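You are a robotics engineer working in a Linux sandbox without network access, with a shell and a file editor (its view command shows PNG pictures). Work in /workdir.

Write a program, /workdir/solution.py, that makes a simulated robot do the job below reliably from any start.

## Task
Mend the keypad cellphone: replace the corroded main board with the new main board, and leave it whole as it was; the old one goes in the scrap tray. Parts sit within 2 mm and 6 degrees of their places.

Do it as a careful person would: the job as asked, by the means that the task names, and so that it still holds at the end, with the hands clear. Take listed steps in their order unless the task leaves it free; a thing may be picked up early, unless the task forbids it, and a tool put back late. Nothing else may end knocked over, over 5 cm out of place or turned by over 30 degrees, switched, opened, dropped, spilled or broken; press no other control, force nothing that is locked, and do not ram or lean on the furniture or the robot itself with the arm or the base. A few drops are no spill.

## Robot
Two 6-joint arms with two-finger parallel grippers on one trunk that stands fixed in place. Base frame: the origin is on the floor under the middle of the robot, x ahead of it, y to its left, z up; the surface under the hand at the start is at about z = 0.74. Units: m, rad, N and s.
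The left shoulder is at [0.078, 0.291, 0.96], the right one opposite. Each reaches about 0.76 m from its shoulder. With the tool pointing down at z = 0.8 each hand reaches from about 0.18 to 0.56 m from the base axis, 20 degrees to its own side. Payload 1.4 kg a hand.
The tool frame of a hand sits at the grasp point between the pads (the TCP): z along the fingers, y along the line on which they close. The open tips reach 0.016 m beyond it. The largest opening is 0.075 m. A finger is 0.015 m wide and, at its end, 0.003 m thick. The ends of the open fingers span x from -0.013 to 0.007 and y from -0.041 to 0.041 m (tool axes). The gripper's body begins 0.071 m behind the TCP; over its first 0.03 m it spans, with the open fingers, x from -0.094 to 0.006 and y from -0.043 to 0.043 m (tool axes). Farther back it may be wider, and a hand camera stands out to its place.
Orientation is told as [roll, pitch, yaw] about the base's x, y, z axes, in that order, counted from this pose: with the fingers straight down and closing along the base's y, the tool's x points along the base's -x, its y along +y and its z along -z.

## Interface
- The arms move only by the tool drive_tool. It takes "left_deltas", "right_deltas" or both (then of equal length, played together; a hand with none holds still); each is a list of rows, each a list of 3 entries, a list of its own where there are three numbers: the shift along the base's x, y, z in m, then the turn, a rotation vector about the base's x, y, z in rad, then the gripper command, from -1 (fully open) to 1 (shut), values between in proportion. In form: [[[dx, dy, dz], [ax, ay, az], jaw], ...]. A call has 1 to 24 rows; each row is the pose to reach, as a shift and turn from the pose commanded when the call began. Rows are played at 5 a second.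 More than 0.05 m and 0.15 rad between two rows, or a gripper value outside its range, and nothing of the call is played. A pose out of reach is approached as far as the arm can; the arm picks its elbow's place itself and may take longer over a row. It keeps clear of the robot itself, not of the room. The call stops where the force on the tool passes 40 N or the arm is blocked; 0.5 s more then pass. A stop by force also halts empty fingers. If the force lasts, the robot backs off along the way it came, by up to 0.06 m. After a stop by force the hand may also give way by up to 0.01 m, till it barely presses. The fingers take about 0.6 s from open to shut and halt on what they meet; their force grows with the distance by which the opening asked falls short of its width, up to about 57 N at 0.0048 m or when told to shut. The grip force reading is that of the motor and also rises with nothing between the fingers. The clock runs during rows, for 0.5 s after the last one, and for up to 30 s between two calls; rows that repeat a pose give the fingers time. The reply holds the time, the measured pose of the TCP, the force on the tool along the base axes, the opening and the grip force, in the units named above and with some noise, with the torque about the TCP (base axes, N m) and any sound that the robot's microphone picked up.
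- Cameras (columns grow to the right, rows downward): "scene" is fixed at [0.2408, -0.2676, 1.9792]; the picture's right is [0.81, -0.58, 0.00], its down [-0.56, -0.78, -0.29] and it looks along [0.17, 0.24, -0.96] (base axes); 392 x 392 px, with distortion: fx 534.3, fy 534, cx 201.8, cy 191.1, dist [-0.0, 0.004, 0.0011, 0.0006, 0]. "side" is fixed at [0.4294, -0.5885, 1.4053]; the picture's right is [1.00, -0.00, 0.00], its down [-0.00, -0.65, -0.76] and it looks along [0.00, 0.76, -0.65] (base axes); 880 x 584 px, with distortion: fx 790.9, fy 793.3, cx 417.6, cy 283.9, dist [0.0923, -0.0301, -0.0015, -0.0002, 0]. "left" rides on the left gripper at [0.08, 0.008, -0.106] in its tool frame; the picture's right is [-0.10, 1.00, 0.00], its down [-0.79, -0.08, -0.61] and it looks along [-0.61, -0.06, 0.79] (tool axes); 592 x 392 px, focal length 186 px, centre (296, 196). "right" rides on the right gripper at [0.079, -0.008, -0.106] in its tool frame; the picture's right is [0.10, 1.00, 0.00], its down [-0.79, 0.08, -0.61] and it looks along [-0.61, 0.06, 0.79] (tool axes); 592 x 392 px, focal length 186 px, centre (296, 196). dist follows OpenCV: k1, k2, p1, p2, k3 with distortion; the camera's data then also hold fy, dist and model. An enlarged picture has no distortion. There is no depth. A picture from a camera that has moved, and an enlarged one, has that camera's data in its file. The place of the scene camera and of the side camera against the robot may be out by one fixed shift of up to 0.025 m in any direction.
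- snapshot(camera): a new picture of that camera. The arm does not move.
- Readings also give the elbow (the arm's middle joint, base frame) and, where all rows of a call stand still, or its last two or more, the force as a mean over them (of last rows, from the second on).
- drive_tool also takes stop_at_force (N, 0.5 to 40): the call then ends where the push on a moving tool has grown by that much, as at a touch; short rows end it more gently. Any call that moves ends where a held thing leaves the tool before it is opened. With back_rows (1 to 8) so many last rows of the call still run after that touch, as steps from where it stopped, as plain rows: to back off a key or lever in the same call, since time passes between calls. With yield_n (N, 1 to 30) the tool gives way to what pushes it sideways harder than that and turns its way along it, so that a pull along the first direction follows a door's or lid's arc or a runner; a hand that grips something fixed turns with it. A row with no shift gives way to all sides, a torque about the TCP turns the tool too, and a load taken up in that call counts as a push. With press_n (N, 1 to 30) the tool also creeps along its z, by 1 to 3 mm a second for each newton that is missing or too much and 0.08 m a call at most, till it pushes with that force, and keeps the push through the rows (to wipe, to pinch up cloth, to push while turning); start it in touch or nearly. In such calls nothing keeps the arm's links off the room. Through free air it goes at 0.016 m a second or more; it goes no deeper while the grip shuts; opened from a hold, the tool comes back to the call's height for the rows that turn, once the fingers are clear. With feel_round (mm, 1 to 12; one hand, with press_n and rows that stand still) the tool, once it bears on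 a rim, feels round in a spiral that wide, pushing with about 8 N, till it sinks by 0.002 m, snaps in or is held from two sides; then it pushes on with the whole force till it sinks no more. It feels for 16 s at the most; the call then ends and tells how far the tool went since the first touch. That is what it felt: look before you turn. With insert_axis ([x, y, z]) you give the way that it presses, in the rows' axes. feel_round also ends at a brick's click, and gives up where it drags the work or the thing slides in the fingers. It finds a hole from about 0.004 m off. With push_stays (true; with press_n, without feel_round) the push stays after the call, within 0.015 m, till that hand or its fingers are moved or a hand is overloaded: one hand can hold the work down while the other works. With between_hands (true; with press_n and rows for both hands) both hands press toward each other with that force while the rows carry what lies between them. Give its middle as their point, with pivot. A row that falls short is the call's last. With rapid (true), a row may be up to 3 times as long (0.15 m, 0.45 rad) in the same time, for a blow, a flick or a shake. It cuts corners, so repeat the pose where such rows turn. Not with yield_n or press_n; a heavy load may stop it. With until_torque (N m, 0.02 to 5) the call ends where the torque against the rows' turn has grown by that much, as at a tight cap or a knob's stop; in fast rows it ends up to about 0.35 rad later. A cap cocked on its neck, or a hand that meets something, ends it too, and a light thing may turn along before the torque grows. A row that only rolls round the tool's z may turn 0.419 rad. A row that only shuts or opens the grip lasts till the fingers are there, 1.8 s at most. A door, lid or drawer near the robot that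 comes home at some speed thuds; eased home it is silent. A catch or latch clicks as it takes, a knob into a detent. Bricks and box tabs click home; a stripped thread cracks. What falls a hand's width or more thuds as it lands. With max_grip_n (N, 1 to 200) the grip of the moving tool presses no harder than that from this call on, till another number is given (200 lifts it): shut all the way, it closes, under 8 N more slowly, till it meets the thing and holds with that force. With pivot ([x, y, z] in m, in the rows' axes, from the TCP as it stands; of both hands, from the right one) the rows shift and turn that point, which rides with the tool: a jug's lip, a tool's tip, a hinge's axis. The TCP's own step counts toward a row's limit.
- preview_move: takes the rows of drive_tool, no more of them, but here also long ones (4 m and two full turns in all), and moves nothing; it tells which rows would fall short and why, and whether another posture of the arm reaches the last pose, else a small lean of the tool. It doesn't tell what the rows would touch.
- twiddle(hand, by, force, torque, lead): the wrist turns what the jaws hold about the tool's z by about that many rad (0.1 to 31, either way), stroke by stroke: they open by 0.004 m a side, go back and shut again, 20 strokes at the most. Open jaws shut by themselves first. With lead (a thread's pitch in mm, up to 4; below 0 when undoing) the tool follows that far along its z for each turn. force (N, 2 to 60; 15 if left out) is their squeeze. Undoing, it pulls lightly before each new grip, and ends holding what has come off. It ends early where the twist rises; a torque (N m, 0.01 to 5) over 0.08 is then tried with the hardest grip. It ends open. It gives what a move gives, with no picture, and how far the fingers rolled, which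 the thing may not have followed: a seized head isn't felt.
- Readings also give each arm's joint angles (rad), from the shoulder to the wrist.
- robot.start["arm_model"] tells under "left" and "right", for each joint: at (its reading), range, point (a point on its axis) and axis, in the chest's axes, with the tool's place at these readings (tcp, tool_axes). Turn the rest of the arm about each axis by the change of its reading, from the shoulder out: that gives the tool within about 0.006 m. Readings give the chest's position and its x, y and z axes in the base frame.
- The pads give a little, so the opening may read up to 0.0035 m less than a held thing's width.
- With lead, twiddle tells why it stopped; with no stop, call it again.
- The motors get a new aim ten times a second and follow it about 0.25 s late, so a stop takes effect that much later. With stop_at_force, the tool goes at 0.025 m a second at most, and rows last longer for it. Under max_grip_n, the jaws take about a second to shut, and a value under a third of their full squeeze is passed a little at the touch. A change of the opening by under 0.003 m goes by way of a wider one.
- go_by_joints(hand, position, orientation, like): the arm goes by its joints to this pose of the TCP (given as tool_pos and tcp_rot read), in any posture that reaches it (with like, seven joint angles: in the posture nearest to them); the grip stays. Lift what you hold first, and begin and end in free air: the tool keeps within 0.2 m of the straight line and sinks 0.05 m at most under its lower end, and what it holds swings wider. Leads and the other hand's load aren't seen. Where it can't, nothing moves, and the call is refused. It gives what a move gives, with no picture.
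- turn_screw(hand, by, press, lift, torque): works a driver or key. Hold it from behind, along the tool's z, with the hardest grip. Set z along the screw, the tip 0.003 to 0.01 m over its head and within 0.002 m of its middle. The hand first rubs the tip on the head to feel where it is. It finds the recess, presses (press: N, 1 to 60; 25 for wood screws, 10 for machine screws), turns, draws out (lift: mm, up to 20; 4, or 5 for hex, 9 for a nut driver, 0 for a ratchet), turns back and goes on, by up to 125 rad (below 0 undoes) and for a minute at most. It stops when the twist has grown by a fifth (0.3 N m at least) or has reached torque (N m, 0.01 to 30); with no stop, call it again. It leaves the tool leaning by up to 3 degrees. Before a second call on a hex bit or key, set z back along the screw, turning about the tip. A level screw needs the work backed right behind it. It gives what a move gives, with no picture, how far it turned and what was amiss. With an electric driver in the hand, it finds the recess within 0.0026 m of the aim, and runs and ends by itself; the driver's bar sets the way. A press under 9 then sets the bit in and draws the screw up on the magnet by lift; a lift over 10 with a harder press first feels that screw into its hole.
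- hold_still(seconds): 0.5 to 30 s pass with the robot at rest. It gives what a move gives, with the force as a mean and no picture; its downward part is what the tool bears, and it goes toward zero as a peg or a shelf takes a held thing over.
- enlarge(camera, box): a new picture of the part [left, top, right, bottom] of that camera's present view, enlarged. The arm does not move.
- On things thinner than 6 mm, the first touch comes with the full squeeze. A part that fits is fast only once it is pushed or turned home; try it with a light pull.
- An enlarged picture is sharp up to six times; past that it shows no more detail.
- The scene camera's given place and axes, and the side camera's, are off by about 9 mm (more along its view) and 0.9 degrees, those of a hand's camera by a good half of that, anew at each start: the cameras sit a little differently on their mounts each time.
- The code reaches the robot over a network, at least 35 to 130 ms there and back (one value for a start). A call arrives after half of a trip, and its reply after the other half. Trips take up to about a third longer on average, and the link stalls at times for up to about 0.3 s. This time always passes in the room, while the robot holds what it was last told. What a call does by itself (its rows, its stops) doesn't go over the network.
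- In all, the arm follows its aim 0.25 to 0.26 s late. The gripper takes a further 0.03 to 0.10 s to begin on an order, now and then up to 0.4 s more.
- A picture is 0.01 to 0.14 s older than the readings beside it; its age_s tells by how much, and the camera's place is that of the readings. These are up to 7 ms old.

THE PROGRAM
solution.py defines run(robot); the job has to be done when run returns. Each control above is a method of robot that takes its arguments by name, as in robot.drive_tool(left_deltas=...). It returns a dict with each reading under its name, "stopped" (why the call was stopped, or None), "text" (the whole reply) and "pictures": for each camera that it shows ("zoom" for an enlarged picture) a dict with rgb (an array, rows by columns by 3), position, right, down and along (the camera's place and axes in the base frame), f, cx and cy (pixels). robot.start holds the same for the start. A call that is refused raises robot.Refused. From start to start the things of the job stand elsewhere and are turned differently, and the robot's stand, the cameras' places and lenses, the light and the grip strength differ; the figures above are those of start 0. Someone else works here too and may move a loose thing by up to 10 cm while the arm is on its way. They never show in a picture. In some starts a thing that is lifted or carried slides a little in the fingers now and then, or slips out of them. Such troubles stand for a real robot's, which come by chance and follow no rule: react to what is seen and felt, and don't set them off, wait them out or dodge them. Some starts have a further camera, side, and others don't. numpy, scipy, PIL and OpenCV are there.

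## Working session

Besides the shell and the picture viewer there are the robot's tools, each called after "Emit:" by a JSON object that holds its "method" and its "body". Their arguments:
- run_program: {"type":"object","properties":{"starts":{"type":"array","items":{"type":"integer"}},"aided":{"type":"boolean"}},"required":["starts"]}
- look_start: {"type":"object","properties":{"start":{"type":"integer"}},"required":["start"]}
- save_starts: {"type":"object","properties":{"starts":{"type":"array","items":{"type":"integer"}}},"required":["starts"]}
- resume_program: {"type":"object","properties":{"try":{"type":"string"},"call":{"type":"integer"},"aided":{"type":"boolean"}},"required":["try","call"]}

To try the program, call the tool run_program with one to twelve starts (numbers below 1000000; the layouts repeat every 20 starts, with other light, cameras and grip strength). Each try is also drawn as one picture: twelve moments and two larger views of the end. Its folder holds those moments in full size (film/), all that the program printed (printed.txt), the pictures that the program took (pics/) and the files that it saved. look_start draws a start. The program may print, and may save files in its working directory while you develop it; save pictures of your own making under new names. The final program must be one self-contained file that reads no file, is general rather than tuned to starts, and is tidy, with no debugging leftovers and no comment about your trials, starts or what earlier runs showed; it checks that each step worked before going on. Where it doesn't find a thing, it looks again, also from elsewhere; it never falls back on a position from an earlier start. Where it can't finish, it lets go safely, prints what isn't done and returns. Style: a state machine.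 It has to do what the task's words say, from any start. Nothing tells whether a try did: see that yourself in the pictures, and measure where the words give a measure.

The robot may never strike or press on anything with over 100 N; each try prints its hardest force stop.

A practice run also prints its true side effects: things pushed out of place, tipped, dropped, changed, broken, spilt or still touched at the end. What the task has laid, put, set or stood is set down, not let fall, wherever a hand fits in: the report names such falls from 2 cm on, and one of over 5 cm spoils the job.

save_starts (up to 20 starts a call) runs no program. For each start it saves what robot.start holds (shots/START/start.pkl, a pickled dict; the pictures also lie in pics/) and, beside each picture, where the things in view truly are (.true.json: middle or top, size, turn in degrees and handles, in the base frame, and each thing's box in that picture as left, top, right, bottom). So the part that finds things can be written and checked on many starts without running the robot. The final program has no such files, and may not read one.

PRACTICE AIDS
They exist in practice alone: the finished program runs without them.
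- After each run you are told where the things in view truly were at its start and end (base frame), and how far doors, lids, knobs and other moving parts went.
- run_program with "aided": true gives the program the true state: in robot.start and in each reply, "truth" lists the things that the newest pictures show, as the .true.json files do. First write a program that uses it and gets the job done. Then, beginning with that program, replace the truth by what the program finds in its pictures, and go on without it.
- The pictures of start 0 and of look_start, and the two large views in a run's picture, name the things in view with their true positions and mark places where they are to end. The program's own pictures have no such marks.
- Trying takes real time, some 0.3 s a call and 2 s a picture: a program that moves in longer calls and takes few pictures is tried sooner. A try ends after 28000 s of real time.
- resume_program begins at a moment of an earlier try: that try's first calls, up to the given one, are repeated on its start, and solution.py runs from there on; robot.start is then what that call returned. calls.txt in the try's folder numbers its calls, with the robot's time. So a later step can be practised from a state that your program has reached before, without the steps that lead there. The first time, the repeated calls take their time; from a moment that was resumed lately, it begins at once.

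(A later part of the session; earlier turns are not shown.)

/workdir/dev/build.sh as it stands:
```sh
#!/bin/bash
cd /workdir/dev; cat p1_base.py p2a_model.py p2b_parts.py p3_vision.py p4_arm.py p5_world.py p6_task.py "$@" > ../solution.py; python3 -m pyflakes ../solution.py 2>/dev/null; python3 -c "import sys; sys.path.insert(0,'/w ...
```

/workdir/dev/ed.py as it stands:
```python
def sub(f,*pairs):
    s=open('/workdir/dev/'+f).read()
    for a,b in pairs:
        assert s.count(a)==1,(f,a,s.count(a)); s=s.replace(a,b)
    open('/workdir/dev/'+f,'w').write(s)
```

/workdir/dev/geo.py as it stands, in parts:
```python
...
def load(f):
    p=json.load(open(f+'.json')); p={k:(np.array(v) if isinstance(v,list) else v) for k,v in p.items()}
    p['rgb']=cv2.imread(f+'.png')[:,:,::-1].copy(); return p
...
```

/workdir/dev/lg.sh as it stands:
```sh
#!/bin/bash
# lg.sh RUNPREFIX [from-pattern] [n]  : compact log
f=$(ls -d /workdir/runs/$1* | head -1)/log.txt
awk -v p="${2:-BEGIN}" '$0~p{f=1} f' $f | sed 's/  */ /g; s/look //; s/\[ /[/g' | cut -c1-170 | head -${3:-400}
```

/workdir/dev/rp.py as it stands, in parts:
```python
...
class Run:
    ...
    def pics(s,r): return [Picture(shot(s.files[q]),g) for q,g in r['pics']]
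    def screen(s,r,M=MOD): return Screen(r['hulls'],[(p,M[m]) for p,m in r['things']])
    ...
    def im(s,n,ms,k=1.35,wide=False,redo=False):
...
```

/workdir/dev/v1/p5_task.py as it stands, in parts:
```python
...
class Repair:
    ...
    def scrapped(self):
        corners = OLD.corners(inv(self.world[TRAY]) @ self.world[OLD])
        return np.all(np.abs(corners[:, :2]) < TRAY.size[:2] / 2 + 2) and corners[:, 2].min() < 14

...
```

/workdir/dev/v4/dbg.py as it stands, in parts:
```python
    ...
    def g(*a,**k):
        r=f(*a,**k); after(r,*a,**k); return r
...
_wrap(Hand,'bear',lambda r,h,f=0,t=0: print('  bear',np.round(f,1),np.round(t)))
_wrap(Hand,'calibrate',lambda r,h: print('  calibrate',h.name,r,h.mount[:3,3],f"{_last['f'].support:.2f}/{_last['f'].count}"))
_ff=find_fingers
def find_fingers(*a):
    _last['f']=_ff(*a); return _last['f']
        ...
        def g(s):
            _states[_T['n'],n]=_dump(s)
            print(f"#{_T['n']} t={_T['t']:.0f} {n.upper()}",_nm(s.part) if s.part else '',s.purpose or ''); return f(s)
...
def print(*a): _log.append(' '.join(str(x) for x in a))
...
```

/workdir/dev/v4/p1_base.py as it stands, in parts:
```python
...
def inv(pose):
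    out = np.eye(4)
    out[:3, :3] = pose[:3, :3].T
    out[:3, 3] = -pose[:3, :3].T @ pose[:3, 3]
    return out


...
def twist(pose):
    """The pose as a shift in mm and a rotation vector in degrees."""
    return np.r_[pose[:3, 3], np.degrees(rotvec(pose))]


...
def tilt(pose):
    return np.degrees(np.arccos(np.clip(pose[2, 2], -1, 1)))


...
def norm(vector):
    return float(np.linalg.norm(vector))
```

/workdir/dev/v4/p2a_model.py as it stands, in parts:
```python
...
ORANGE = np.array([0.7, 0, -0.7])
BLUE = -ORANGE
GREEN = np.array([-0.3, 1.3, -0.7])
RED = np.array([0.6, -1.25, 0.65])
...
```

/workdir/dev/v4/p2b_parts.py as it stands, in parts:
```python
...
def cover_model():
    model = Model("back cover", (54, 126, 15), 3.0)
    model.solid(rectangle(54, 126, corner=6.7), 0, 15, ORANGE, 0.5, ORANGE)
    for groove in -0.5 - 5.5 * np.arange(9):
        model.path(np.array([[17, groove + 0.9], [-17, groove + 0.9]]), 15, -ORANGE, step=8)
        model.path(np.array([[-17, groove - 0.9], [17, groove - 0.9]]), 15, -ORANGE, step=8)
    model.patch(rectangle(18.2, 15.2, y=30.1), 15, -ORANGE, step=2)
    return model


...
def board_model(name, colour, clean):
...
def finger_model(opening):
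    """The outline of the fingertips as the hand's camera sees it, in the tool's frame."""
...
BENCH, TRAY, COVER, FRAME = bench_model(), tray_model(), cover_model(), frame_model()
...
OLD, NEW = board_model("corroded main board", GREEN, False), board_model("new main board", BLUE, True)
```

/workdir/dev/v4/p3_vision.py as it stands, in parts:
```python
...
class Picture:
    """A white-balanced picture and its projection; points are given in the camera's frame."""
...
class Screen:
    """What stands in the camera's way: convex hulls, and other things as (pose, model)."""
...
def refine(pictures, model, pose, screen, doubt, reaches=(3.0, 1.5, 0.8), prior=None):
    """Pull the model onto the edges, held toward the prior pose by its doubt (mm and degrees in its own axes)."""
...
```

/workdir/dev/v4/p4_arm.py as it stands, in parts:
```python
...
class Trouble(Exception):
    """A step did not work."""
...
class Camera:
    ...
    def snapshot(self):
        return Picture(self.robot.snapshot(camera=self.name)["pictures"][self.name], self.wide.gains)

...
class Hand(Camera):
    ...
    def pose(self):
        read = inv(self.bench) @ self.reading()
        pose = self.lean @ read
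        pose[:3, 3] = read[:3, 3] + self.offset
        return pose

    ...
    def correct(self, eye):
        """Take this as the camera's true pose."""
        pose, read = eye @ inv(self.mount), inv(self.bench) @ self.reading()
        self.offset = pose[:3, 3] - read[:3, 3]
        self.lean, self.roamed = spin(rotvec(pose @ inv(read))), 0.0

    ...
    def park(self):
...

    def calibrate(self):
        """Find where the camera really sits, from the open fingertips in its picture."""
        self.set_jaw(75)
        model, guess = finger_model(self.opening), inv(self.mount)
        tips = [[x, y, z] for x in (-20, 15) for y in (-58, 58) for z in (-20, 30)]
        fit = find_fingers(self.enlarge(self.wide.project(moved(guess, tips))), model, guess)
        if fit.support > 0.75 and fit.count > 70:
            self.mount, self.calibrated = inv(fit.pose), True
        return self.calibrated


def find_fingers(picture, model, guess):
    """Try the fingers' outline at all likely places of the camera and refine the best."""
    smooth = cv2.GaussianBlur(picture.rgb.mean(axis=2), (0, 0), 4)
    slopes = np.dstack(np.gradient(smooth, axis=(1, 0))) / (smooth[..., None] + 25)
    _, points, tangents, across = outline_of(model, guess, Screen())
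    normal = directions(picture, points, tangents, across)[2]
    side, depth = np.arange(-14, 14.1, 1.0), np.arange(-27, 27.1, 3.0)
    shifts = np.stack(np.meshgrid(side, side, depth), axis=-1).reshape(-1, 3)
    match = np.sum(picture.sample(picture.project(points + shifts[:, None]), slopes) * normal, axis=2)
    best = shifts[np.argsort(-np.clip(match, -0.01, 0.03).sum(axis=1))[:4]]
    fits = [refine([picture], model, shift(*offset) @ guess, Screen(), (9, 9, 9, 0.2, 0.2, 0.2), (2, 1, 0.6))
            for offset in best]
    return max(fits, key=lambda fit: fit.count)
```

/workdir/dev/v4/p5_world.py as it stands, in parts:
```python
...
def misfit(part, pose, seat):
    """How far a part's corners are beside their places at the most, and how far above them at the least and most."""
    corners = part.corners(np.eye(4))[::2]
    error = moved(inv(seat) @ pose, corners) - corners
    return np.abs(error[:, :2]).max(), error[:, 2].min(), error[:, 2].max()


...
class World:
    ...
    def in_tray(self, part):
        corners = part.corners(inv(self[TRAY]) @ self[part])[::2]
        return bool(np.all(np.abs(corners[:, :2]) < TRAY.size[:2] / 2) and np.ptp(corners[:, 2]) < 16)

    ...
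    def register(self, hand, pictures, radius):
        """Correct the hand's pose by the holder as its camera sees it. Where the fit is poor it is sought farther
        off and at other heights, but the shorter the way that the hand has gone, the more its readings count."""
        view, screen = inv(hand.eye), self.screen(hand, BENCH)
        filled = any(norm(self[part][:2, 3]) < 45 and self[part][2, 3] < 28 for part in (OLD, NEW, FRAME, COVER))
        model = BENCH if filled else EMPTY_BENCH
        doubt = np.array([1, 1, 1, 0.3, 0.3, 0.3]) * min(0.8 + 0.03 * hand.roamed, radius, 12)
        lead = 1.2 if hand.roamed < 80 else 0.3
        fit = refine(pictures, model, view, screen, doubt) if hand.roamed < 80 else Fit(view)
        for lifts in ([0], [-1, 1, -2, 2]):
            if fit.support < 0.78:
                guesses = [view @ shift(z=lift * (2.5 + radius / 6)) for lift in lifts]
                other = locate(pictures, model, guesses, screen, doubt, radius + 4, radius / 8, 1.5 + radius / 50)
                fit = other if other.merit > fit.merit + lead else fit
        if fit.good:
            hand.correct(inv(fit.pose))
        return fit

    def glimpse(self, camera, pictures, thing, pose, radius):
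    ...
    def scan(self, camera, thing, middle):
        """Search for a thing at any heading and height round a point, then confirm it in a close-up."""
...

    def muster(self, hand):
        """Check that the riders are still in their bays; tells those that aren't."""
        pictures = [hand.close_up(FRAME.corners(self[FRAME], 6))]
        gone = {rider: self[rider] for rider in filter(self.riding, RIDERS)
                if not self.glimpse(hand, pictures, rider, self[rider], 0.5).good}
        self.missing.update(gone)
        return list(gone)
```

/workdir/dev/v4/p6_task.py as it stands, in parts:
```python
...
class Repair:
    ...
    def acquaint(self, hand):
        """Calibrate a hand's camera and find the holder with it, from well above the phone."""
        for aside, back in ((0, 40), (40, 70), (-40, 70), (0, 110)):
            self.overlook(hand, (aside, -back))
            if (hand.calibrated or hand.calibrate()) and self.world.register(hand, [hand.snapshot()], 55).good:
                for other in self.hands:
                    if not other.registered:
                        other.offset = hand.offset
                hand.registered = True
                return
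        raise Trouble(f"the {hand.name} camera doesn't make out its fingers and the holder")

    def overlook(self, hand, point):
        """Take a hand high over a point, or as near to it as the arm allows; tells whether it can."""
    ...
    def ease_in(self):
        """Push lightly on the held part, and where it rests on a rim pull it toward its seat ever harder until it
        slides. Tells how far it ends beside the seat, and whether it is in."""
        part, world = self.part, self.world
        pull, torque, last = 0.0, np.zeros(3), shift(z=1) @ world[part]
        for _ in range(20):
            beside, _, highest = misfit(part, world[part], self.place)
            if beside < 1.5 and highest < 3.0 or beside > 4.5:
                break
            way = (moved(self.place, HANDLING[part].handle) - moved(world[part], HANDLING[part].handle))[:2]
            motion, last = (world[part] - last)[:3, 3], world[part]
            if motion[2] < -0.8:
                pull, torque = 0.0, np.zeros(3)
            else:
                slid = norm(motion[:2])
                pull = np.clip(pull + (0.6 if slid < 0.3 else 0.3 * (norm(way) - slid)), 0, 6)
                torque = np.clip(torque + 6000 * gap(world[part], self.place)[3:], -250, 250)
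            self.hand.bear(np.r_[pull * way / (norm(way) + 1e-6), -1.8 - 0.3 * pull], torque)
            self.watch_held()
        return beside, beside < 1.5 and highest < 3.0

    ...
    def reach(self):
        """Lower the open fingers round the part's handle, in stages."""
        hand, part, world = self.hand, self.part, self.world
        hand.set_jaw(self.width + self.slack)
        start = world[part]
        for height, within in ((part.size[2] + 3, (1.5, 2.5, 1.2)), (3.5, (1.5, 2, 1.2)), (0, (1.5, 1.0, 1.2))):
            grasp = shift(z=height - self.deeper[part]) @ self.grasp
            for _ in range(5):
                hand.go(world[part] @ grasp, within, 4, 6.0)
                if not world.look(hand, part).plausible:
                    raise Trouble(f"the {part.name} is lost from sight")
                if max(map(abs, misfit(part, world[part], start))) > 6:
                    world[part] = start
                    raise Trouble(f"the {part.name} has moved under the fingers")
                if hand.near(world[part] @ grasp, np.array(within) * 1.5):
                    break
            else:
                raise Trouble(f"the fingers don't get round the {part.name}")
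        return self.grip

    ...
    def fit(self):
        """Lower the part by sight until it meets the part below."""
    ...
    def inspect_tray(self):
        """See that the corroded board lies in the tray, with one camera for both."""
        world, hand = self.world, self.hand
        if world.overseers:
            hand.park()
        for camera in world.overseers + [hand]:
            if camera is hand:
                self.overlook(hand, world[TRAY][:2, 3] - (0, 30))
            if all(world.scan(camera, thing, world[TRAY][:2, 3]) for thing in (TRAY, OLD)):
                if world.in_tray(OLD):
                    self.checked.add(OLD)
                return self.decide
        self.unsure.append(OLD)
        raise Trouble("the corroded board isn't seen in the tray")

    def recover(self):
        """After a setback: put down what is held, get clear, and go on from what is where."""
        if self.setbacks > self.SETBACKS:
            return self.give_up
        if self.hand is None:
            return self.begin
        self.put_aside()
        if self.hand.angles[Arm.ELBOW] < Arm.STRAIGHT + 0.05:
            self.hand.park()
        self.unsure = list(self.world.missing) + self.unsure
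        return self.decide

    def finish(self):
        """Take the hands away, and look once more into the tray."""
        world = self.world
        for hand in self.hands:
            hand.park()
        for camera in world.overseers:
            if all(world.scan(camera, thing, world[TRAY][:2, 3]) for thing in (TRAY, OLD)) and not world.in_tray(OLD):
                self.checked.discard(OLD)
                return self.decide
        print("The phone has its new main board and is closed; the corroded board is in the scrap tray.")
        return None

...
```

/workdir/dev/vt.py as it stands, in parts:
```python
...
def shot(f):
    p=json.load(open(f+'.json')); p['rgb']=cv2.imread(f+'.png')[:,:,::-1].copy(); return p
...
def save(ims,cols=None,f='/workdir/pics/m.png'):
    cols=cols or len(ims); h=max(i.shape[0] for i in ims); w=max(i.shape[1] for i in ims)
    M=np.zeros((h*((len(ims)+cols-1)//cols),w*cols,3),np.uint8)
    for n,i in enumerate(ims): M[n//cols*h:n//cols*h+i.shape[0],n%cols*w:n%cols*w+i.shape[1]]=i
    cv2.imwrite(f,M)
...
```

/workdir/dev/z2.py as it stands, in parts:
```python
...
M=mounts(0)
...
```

View /workdir/pics/m.png

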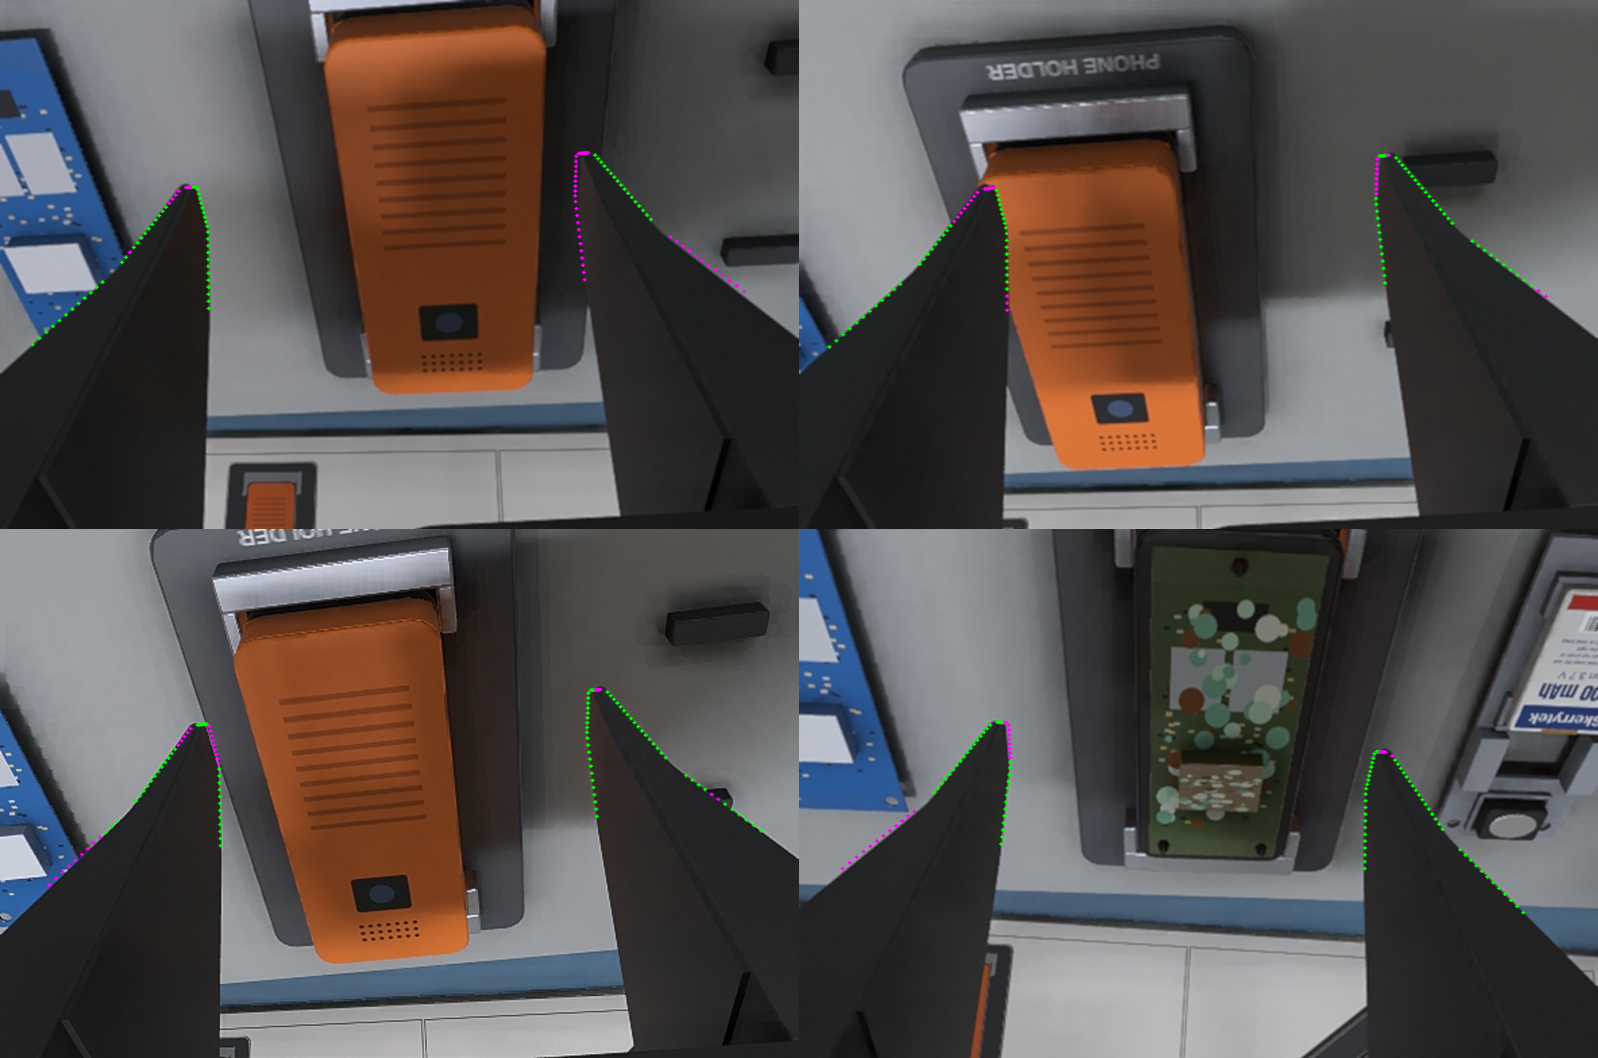

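```bash
cd /workdir/dev; cat > z3.py <<'EOF'
from z2 import *
D=pickle.load(open('cal.pkl','rb')); G={}
for x in D: G.setdefault((x[0],x[1]),[]).append(x)
m=finger_model(75.1)
for k,xs in G.items():
    xs=xs[:6]; out=f'{k[0][-2:]}{k[1][0]}{len(xs)}'
    P=[Picture(shot(x[2]),x[3]) for x in xs]; g=inv(M[k[1]]); F=[find_fingers(p,m,g) for p in P]
    for db in ((.2,.2,.2),(.7,.2,.7),(1,1,1)):
        T=[];S=[]
        for p,f in zip(P,F):
            pr=g.copy(); pr[:3,3]=f.pose[:3,3]
            q=refine([p],m,f.pose,Screen(),(9,9,9,*db),(2,1,.6),pr); T.append(np.r_[inv(q.pose)[:3,3],twist(inv(g)@q.pose)[3:]]); S.append(q.support)
        T=np.array(T); out+=f' | {min(S):.2f}-{max(S):.2f} '+' '.join(f'{v:.1f}' for v in T.mean(0)[3:])+(f' ±{T.std(0)[3:].max():.2f}' if len(xs)>1 else '      ')
    print(out)
EOF
python3 z3.py
```

```text
21l1 | 0.80-0.80 0.1 0.0 -0.1       | 0.88-0.88 0.1 0.0 -0.3       | 0.89-0.89 0.1 0.1 -0.3      
21r1 | 0.92-0.92 -0.2 0.0 0.1       | 0.94-0.94 -0.2 0.0 0.3       | 0.96-0.96 -0.2 0.1 0.3      
22l1 | 0.86-0.86 -0.1 -0.0 0.1       | 0.87-0.87 -0.1 -0.0 0.2       | 0.87-0.87 -0.1 -0.1 0.2      
22r1 | 0.87-0.87 -0.0 0.1 0.0       | 0.88-0.88 -0.0 0.1 0.0       | 0.92-0.92 -0.1 0.7 -0.1      
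24l2 | 0.74-0.78 -0.2 -0.0 0.2 ±0.01 | 0.89-0.90 -0.5 -0.0 0.3 ±0.07 | 0.90-0.91 -0.5 -0.2 0.4 ±0.09
24r1 | 0.91-0.91 0.0 0.1 -0.0       | 0.91-0.91 0.1 0.1 0.1       | 0.94-0.94 0.1 0.6 0.1      
21l1 | 0.79-0.79 0.1 0.0 -0.1       | 0.85-0.85 0.1 0.0 -0.3       | 0.86-0.86 0.1 0.1 -0.3      
21r1 | 0.89-0.89 -0.2 0.0 0.1       | 0.92-0.92 -0.2 0.0 0.3       | 0.91-0.91 -0.2 0.1 0.3      
22l1 | 0.86-0.86 -0.1 -0.0 0.1       | 0.88-0.88 -0.1 -0.0 0.2       | 0.89-0.89 -0.1 -0.1 0.2      
22r1 | 0.84-0.84 -0.0 0.1 -0.0       | 0.85-0.85 -0.1 0.1 -0.1       | 0.94-0.94 -0.2 0.8 -0.2      
23l1 | 0.92-0.92 -0.2 0.0 0.1       | 0.95-0.95 -0.3 0.0 0.0       | 0.96-0.96 -0.3 0.1 -0.0      
23r1 | 0.93-0.93 0.2 0.1 -0.1       | 0.93-0.93 0.2 0.1 -0.2       | 0.95-0.95 0.2 0.2 -0.2      
25l2 | 0.68-0.82 0.1 0.0 -0.1 ±0.03 | 0.70-0.94 0.2 0.0 -0.4 ±0.07 | 0.70-0.88 0.1 0.1 -0.5 ±0.11
25r1 | 0.78-0.78 0.1 0.1 -0.0       | 0.78-0.78 0.2 0.1 0.0       | 0.84-0.84 0.3 0.7 0.3      
26l3 | 0.70-0.78 -0.1 0.0 0.1 ±0.06 | 0.76-0.92 -0.3 0.1 0.1 ±0.14 | 0.78-0.93 -0.5 0.5 0.1 ±0.21
26r1 | 0.86-0.86 0.1 0.1 -0.1       | 0.83-0.83 0.2 0.1 -0.2       | 0.90-0.90 0.0 0.6 -0.3      
27l1 | 0.87-0.87 0.0 0.0 -0.1       | 0.90-0.90 0.0 0.0 -0.2       | 0.91-0.91 -0.0 0.0 -0.3      
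27r1 | 0.81-0.81 0.2 0.1 -0.1       | 0.83-0.83 0.5 0.1 0.1       | 0.86-0.86 0.5 0.4 0.1      
40l1 | 0.94-0.94 -0.0 0.1 0.0       | 0.94-0.94 -0.1 0.1 0.0       | 0.95-0.95 -0.1 0.3 0.0      
40r1 | 0.85-0.85 -0.2 0.1 0.1       | 0.91-0.91 -0.2 0.0 0.3       | 0.92-0.92 -0.2 0.1 0.4      
42l6 | 0.68-0.77 0.1 0.1 -0.1 ±0.03 | 0.70-0.84 0.2 0.1 -0.3 ±0.05 | 0.78-0.94 0.3 0.7 -0.1 ±0.12
42r2 | 0.67-0.84 0.1 0.1 -0.1 ±0.04 | 0.68-0.84 0.2 0.1 -0.1 ±0.04 | 0.74-0.92 0.2 0.7 -0.2 ±0.16
44l2 | 0.77-0.87 -0.2 0.1 0.1 ±0.03 | 0.86-0.90 -0.3 0.1 0.3 ±0.03 | 0.92-0.92 -0.3 0.5 0.3 ±0.09
44r6 | 0.65-0.74 0.2 0.0 -0.1 ±0.04 | 0.80-0.92 0.6 0.1 -0.3 ±0.11 | 0.84-0.97 0.5 0.6 -0.4 ±0.16
46l6 | 0.53-0.74 -0.0 0.1 0.0 ±0.10 | 0.60-0.77 -0.5 0.1 0.1 ±0.09 | 0.69-0.90 -0.3 0.8 0.4 ±0.12
46r1 | 0.87-0.87 -0.1 0.1 0.1       | 0.91-0.91 0.0 0.1 0.3       | 0.91-0.91 0.0 0.5 0.4      
51l1 | 0.88-0.88 0.1 0.1 -0.1       | 0.89-0.89 0.1 0.1 -0.2       | 0.87-0.87 0.2 0.4 -0.1      
51r1 | 0.83-0.83 0.0 0.1 0.0       | 0.84-0.84 0.1 0.1 0.2       | 0.89-0.89 0.2 0.6 0.3      
53l1 | 0.95-0.95 0.0 -0.0 -0.0       | 0.96-0.96 0.1 -0.0 0.0       | 0.97-0.97 0.1 -0.0 0.0      
53r1 | 0.85-0.85 0.0 0.1 -0.0       | 0.85-0.85 0.2 0.1 0.1       | 0.92-0.92 0.2 0.8 0.1      
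55l1 | 0.84-0.84 0.2 0.1 -0.1       | 0.88-0.88 0.2 0.1 -0.3       | 0.94-0.94 0.3 0.6 -0.3      
55r1 | 0.94-0.94 -0.1 0.0 0.1       | 0.94-0.94 -0.2 0.1 0.1       | 0.95-0.95 -0.3 0.2 0.0      
58l1 | 0.91-0.91 0.0 0.1 -0.0       | 0.91-0.91 0.1 0.1 -0.1       | 0.95-0.95 0.1 0.5 0.0      
58r1 | 0.90-0.90 -0.0 0.0 0.0       | 0.90-0.90 -0.0 0.0 0.1       | 0.91-0.91 -0.1 0.2 0.0      
```

```bash
cd /workdir/dev; ./lg.sh 026_start46 '#50 ' 8; ./lg.sh 026_start51 '#150 ' 16;  ./lg.sh 026_start53 '#140 ' 10; ./lg.sh 026_start42 'FINISH' 5;./lg.sh 026_start42 'INSPECT' 3; python3 rp.py 026_start46 53:cover; cp ../pics/m.png ../pics/m1.png
```

```text
 #50 cover b0.85/160 p0.68/130 [-0.1 0.4 0. 0.2 -0. -0. ] tool [-0.9 -0.2 7.2] lag -3 Fz 1.8 
#50 t=59 GRIP cover clear
 #53 cover b0.86/160 p0.58/98 [-0.1 0.4 0. 0.2 -0. -0. ] tool [0.2 -2.5 4.2] lag 2 Fz 0.5 NOT SEEN
#53 t=62 CARRY cover clear
 #54 > right ['heard: pop'] F [-1.6, -1.9, -1.1]
 #56 cover b0.78/154 p0.53/90 [-0.1 0.6 22.1 -0.4 0. -0.1] tool [0.2 -2.5 4.2] lag 5 Fz -1.4 NOT SEEN
 #57 cover b0.80/158 p0.56/104 [-0.1 0.6 22.2 -0.4 0. -0.1] tool [0.2 -2.5 4.2] lag 5 Fz -1.4 NOT SEEN
 #61 cover b0.80/120 p0.69/128 [-190.6 6. 46.4 0.6 0.3 0.1] tool [0.1 -2.4 4.1] lag -2 Fz -0.2 
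 #150 scan scene old True 0.95/149 [232.5 8.9 -9.4 0.8 0.2 -7.5]
#150 t=157 APPROACH new fit
 plan left yaw 0 pitch 27 room [0.25, 0.9] 12
 #154 new b0.82/48 p0.89/217 [132.5 7.4 19. 0.7 -1.3 0.1] tool [-2.8 15.2 38.6] lag -2 Fz 1.3 
#154 t=166 APPROACH new fit
 plan left yaw 0 pitch 27 room [0.22, 0.85] 12
 #157 new b0.75/41 p0.90/221 [131.8 8.4 19. 0.6 -1.2 0.1] tool [0.8 15.9 34.8] lag -0 Fz 0.1 
#157 t=170 REACH new fit
 #162 new b0.74/52 p0.85/182 [135.8 0.6 11.8 0.9 -1.3 0.3] tool [0.2 16.6 13. ] lag 3 Fz -0.9 
reach: the new main board has moved under the fingers
#162 t=175 RECOVER new fit
#164 t=179 APPROACH new fit
 plan left yaw 0 pitch 30 room [0.28, 0.9] 12
 #168 new b0.76/46 p0.89/217 [135.9 -1.1 10.1 0.8 -1. 0.3] tool [-4.5 24.8 44.9] lag 5 Fz 0.2 
#168 t=183 REACH new fit
 #173 new b0.78/51 p0.85/191 [136.3 -1.8 9.6 0.9 -1. 0.4] tool [-0.3 20.1 16.6] lag -2 Fz 1.0 
 #140 scan scene old True 0.91/178 [254.7 -0.7 -7.6 2.5 0.2 0.2]
#140 t=159 APPROACH new fit
 plan left yaw 0 pitch 27 room [0.23, 0.91] 12
 #144 new b0.67/66 p0.76/185 [139.7 3.2 5.8 -0.8 -2.7 -0.6] tool [-3.2 23.9 29.3] lag -3 Fz -0.7 
#144 t=170 REACH new fit
 #149 new b0.69/62 p0.80/178 [136.2 -0.5 12.5 -0.5 -2.8 -0.3] tool [2. 16.3 15.2] lag -0 Fz 0.2 
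reach: the new main board has moved under the fingers
#149 t=176 RECOVER new fit
#152 t=181 APPROACH new fit
 plan right yaw 90 pitch 39 room [0.27, 0.37] 12
#391 t=409 FINISH fit
 #394 scan scene tray True 1.00/165 [255.8 1. 0. 0. 0. 0.3]
 #396 scan scene old True 0.81/127 [254.3 -7.3 2.1 -2.5 7.2 -14.1]
 #398 scan side tray True 0.75/95 [244. 26.4 0. 0. 0. 0.6]
 #400 scan side old True 0.94/124 [252.7 -3.2 -4.9 0.2 -0.8 -14.2]
#207 t=224 INSPECT_TRAY old scrap
 #212 scan scene tray True 1.00/165 [255.8 1. 0. 0. 0. 0.3]
 #214 scan scene old True 0.82/128 [254.3 -7.4 1.8 -2.2 6.9 -14.1]
```

```bash
cd /workdir/dev; python3 - <<'EOF'
from rp import *
R=Run('026_start46'); Q=Run('026_start51'); S=Run('026_start42')
save([R.im(53,'cover',1.2),Q.im(154,'reg',1.2,True),S.im(398,'tray',.81),S.im(184,'old',1.2) if 0 else Q.im(168,'reg',1.2,True)],2)
EOF
./lg.sh 026_start51 '#173 ' 22 | cut -c1-110; grep -h 'NOT SEEN' ../runs/026_start{42,51,53}/log.txt | cut -c1-120 | head -20
```

```text
 #173 new b0.78/51 p0.85/191 [136.3 -1.8 9.6 0.9 -1. 0.4] tool [-0.3 20.1 16.6] lag -2 Fz 1.0 
 #176 new b0.77/49 p0.82/175 [136. -1.9 10.3 0.9 -1. 0.4] tool [1.3 18.3 9.7] lag -3 Fz 0.8 
 #179 new b0.82/54 p0.82/162 [136.1 -0.9 10.9 0.8 -1.2 0.4] tool [-0. 17.2 4.9] lag -4 Fz 1.0 
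#179 t=192 GRIP new fit
 #183 new b0.78/51 p0.84/152 [137.4 -1.1 10.7 0.7 -1. 0.3] tool [0.6 18. 4.9] lag -5 Fz 0.7 
#183 t=195 CARRY new fit
 #188 new b0.85/86 p0.80/145 [136.6 -1.2 34. -1. 1.9 -0.1] tool [0.8 18.1 4.8] lag 9 Fz -1.9 
 #192 new b0.85/76 p0.81/147 [137.1 -0.9 41.7 -0.1 0. -0.4] tool [0.8 18. 4.8] lag 5 Fz -1.0 
 #195 new b0.89/239 p0.82/150 [69.9 0.2 39.8 -0.1 0.9 -0.3] tool [0.1 18.2 5.1] lag 5 Fz -3.1 
 #195 below []
 #197 new b0.76/170 p0.81/148 [-1.1 -0.4 16.6 -0.2 0.1 0.1] tool [0.2 18.2 5.3] lag 6 Fz -2.0 
#197 t=206 FIT new fit
 #199 new b0.75/165 p0.81/149 [-0.3 0.2 14.8 0.4 -0.5 0.3] tool [0.2 18.2 5.3] lag -2 Fz -1.1 
 #201 new b0.77/169 p0.82/150 [-0.1 1.6 14.1 -0. -0.5 -0.2] tool [0.3 18.2 5.3] lag -4 Fz 1.0 
 #203 new b0.73/157 p0.80/147 [-0.1 1.8 12.1 0.1 -0.7 -0.2] tool [0.3 18.2 5.2] lag -6 Fz 1.1 
 #205 new b0.73/153 p0.79/144 [-2.7 1.4 8.9 0. -0.1 0. ] tool [0.5 18.1 5.1] lag -4 Fz -1.5 
 #207 new b0.71/149 p0.81/149 [-2.2 -0.4 7.5 -0.1 -0. -0. ] tool [0.5 18.2 5.1] lag -5 Fz 1.2 
 #209 new b0.73/158 p0.82/150 [-1.5 -1. 5.3 -0. 0. -0. ] tool [0.8 18. 4.9] lag -4 Fz 0.6 
#209 t=222 SETTLE new fit
 bear [0. 0. -1.8] [0. 0. 0.]
 #211 new b0.66/121 p0.86/157 [-1. -0.7 3.5 -0.3 0.4 0. ] tool [0.7 18. 4.9] lag -5 Fz 0.9 
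 bear [0. 0. -1.8] [0. 0. 0.]
  #173 look old b0.76/157 p0.58/69 [ 1.2  2.6 -0.8 -0.4 -0.5 -1.1] tool [-0.1 19.1 10.1] lag -3 Fz 0.7 NOT SEEN
  #178 look old b0.78/156 p0.59/62 [ 1.2  2.6 -0.8 -0.4 -0.5 -1.1] tool [ 0.4 20.   7.2] lag -8 Fz 1.1 NOT SEEN
  #181 look old b0.72/149 p0.59/59 [ 1.2  2.6 -0.8 -0.4 -0.5 -1.1] tool [-0.9 20.6  7.1] lag -10 Fz 1.8 NOT SEEN
  #185 look old b0.82/174 p0.55/51 [-0.3  0.5 13.3 -0.3  0.2 -0.8] tool [-0.9 20.6  7.1] lag 6 Fz -4.3 NOT SEEN
  #186 look old b0.83/169 p0.44/72 [-0.3  0.5 13.3 -0.3  0.2 -0.8] tool [-0.9 20.6  7.1] lag 6 Fz -4.3 NOT SEEN
  #123 look old b0.80/178 p0.44/42 [ 0.6  0.4 14.1 -0.8 -0.3 -1.2] tool [-0.6 19.1  7.6] lag 8 Fz -1.1 NOT SEEN
  #124 look old b0.81/173 p0.43/40 [ 0.6  0.4 14.1 -0.8 -0.3 -1.2] tool [-0.6 19.1  7.6] lag 8 Fz -1.1 NOT SEEN
  #127 look old b0.00/0 p0.58/52 [227.4   6.5  42.1   0.4   0.2  -7.9] tool [-0.6 19.1  7.6] lag -1 Fz 0.4 NOT SEEN
  #128 look old b0.00/0 p0.59/53 [227.4   6.5  42.1   0.4   0.2  -7.9] tool [-0.6 19.1  7.6] lag -1 Fz 0.4 NOT SEEN
  #111 look old b0.81/170 p0.52/49 [-0.2 -1.9 11.6 -0.9  0.  -0.3] tool [-0.3 18.9  6.9] lag 9 Fz -1.0 NOT SEEN
  #112 look old b0.81/169 p0.47/45 [-0.2 -1.9 11.6 -0.9  0.1 -0.3] tool [-0.3 18.9  6.9] lag 9 Fz -1.0 NOT SEEN
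  #115 look old b0.85/176 p0.45/40 [ 0.1 -1.1 17.5  0.2  0.2 -0.5] tool [-0.3 18.9  6.9] lag 5 Fz -0.5 NOT SEEN
  #116 look old b0.87/181 p0.48/45 [ 0.1 -1.1 17.5  0.2  0.2 -0.5] tool [-0.3 18.9  6.9] lag 5 Fz -0.5 NOT SEEN
```

View /workdir/pics/m.png

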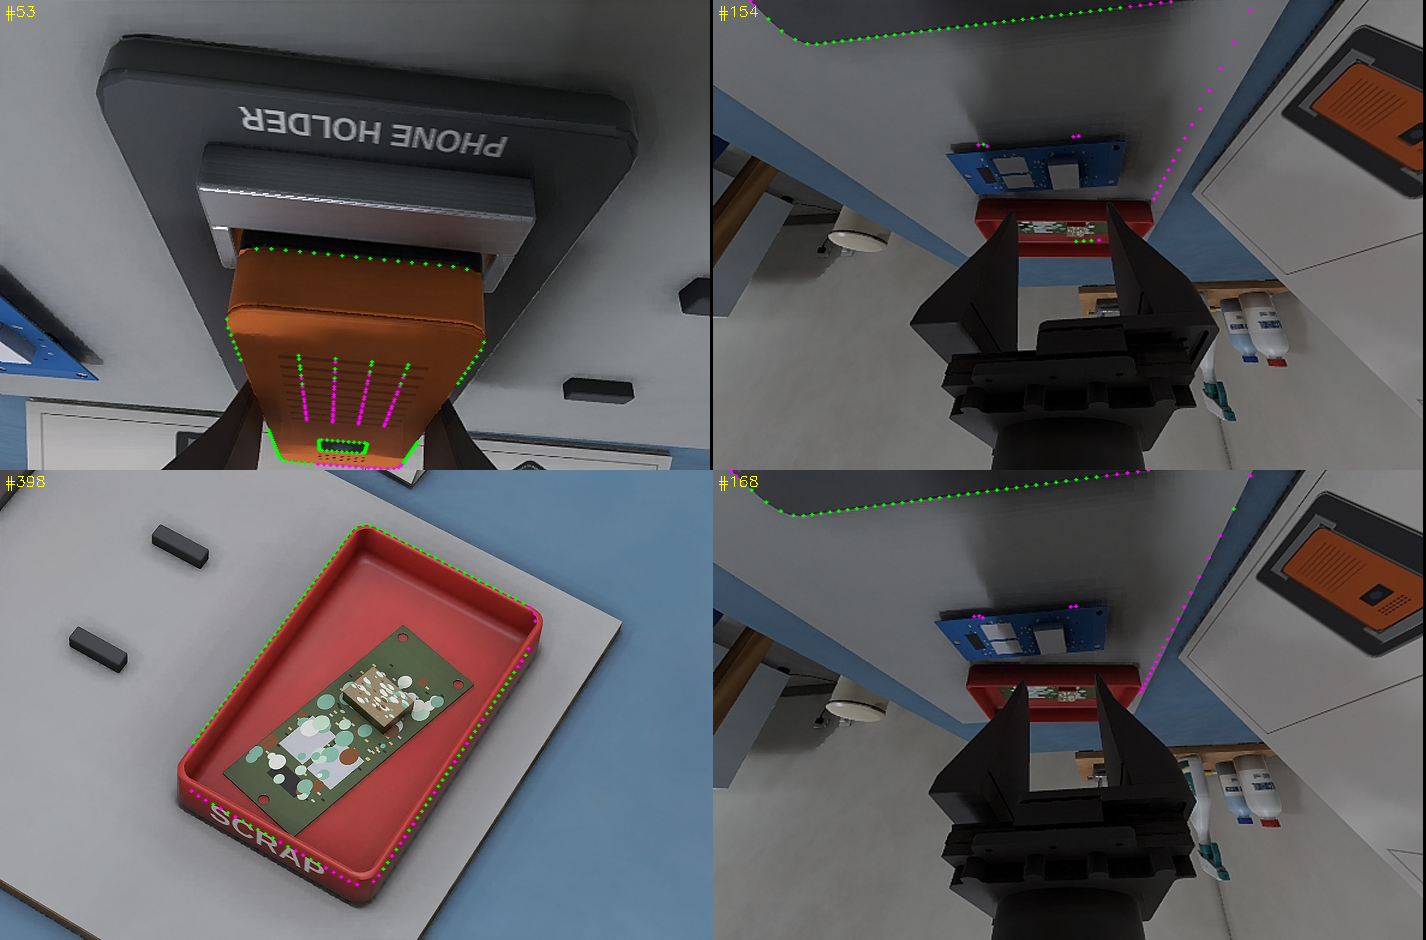

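```bash
cd /workdir/dev; python3 - <<'EOF'
from rp import *
Q=Run('026_start51'); S=Run('026_start42'); T=Run('026_start53')
save([S.im(173,'old',1.3),Q.im(123,'old',1.3),T.im(115,'old',1.3),Q.im(127,'old',1.3)],2)
EOF
```

```text
(no output)
```

View /workdir/pics/m.png

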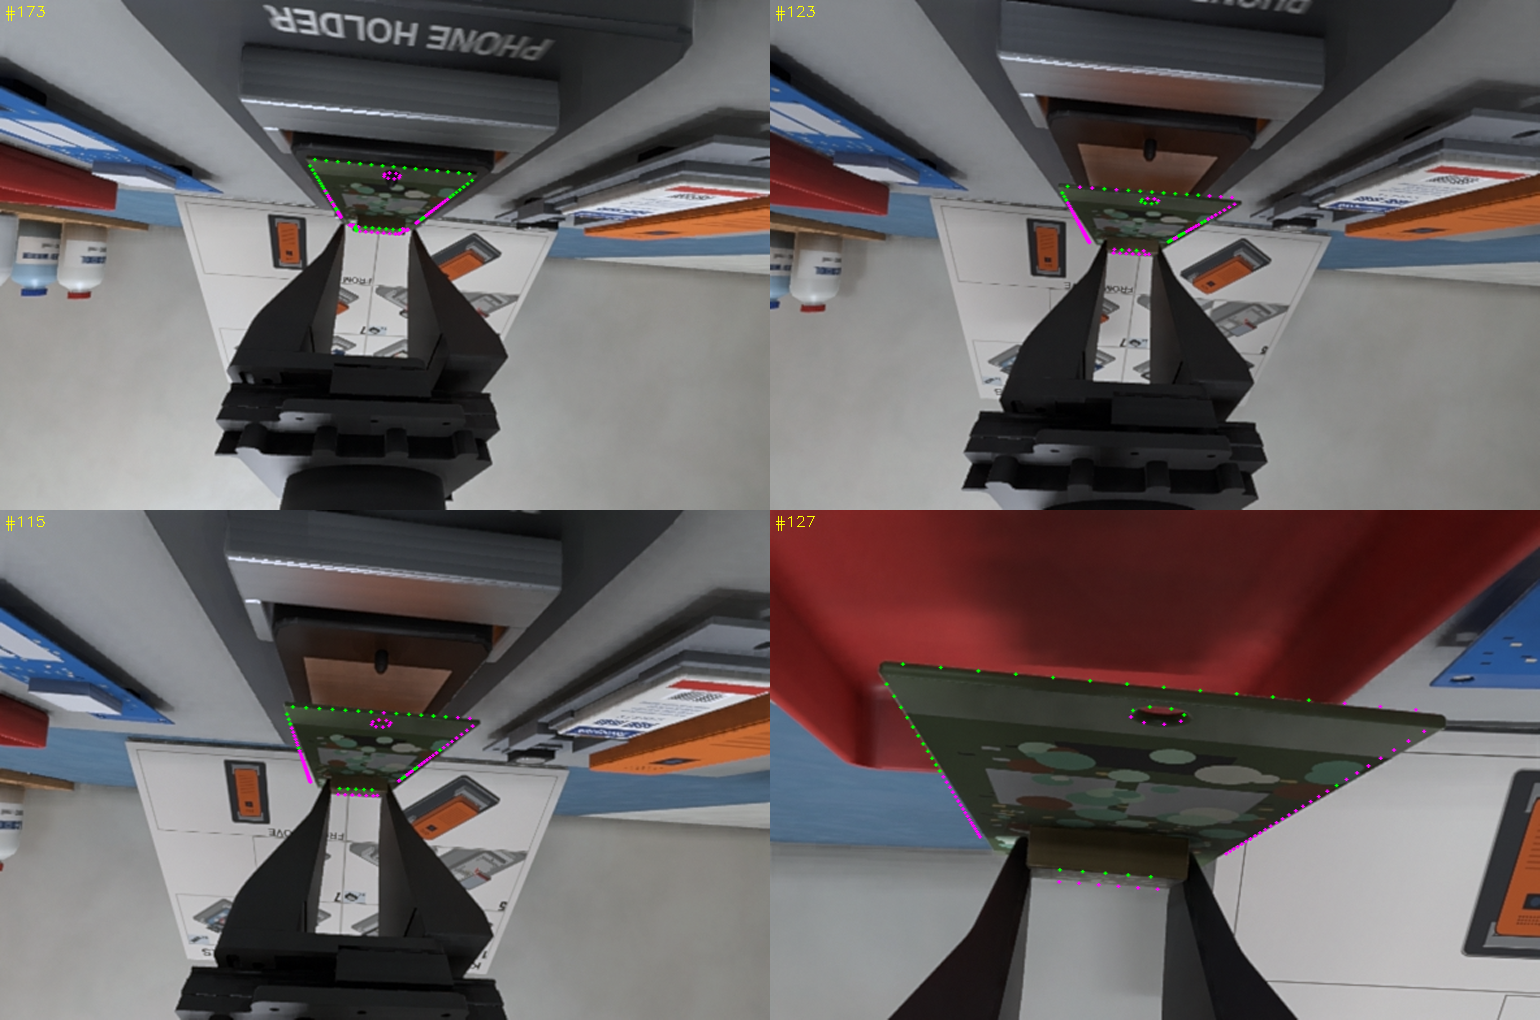

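```bash
cd /workdir/dev; cat > z4.py <<'EOF'
from rp import *
import vt
C=[(-.3,1.3,-.7),(-.4,1.3,-.8),(-.45,1.3,-.85),(-.5,1.3,-.9)]
Ms=[board_model('o',np.array(c),False) for c in C]
for run in '026_start42 026_start51 026_start53 026_start44 026_start46 026_start40 026_start55 026_start58'.split():
    R=Run(run); S=[]
    for r in R.rec:
        if r['model']=='old' and r['support']>.4:
            P,sc=R.pics(r),R.screen(r); S.append([refine(P,m,r['pose'],sc,(3,3,3,2,2,2)).support for m in Ms])
    S=np.array(S); print(run,len(S),'mean',S.mean(0),'min',S.min(0))
EOF
python3 z4.py
```

```text
026_start42 15 mean [0.71 0.74 0.78 0.74] min [0.41 0.4  0.37 0.46]
026_start51 15 mean [0.72 0.73 0.8  0.79] min [0.43 0.44 0.65 0.65]
026_start53 16 mean [0.71 0.75 0.82 0.79] min [0.43 0.51 0.75 0.65]
026_start44 14 mean [0.77 0.82 0.83 0.82] min [0.53 0.66 0.77 0.75]
026_start46 9 mean [0.67 0.66 0.74 0.75] min [0.49 0.44 0.61 0.65]
026_start40 13 mean [0.87 0.88 0.88 0.84] min [0.79 0.8  0.84 0.72]
026_start55 14 mean [0.8  0.83 0.83 0.86] min [0.6  0.68 0.64 0.81]
026_start58 16 mean [0.86 0.88 0.87 0.83] min [0.79 0.81 0.82 0.71]
```

```bash
cd /workdir/dev; cat > e_d.py <<'EOF'
from ed import sub
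sub('p2a_model.py',("GREEN = np.array([-0.3, 1.3, -0.7])","GREEN = np.array([-0.45, 1.3, -0.85])"))
sub('p2b_parts.py',("for groove in -0.5 - 5.5 * np.arange(9):","for groove in -44.5 + 5.5 * np.arange(4):"),
("groove + 0.9]]), 15, -ORANGE, step=8)","groove + 0.9]]), 15, -ORANGE, step=7)"),("groove - 0.9]]), 15, -ORANGE, step=8)","groove - 0.9]]), 15, -ORANGE, step=7)"))
sub('p4_arm.py',("    def calibrate(self):","    def calibrate(self, support):"),
("if fit.support > 0.75 and fit.count > 70:","if fit.support > support and fit.count > 60:"),
("(9, 9, 9, 0.2, 0.2, 0.2)","(9, 9, 9, 1, 0.5, 1)"))
sub('p5_world.py',("        if fit.good:\n            hand.correct(inv(fit.pose))\n        return fit\n",
"        fit.good &= fit.count > 80\n        if fit.good:\n            hand.correct(inv(fit.pose))\n        return fit\n"),
('''    def muster(self, hand):''','''    def scrapped(self, cameras):
        """Whether one of the cameras sees the corroded board lie in the tray; None if none of them sees both."""
        verdict = None
        for camera in cameras:
            if not verdict and all(self.scan(camera, thing, self[TRAY][:2, 3]) for thing in (TRAY, OLD)):
                verdict = self.in_tray(OLD)
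        return verdict

    def muster(self, hand):'''))
s=open('p6_task.py').read()
def between(a,b): 
    i=s.index(a); return s[i:s.index(b,i)]
sub('p6_task.py',
('''        for aside, back in ((0, 40), (40, 70), (-40, 70), (0, 110)):
            self.overlook(hand, (aside, -back))
            if (hand.calibrated or hand.calibrate()) and self.world.register(hand, [hand.snapshot()], 55).good:
''','''        for point, support in (((-20, -60), 0.8), ((40, -70), 0.74), ((-40, -90), 0.68), ((0, -40), 0.6)):
            self.overlook(hand, point)
            if (hand.calibrated or hand.calibrate(support)) and self.world.register(hand, [hand.snapshot()], 55).good:
'''),
('''                if max(map(abs, misfit(part, world[part], start))) > 6:
''','''                if tilt(inv(start) @ world[part]) > 6 or misfit(part, world[part], start)[0] > 12:
'''),
('''            if motion[2] < -0.8:
                pull, torque = 0.0, np.zeros(3)''','''            if motion[2] < -0.8:
                pull, torque = 0.2 * norm(way), np.zeros(3)'''),
(between('        """See that the corroded board lies in the tray','    def recover'),
'''        """See that the corroded board lies in the tray."""
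        world, hand = self.world, self.hand
        hand.park()
        verdict = world.scrapped(world.overseers)
        if not verdict and self.overlook(hand, world[TRAY][:2, 3] - (0, 30)):
            verdict = world.scrapped([hand])
        if not verdict:
            self.unsure.append(OLD)
            raise Trouble("the corroded board isn't seen in the tray")
        self.checked.add(OLD)
        return self.decide

'''),
(between("        for camera in world.overseers:\n            if all(world.scan","        print(\"The phone"),
'''        if world.scrapped(world.overseers) is False:
            self.checked.discard(OLD)
            return self.inspect_tray
'''))
sub('dbg.py',("lambda r,h: print('  calibrate'","lambda r,h,q: print('  calibrate'"))
EOF
python3 e_d.py && ./build.sh dbg.py
```

```text
(no output)
```

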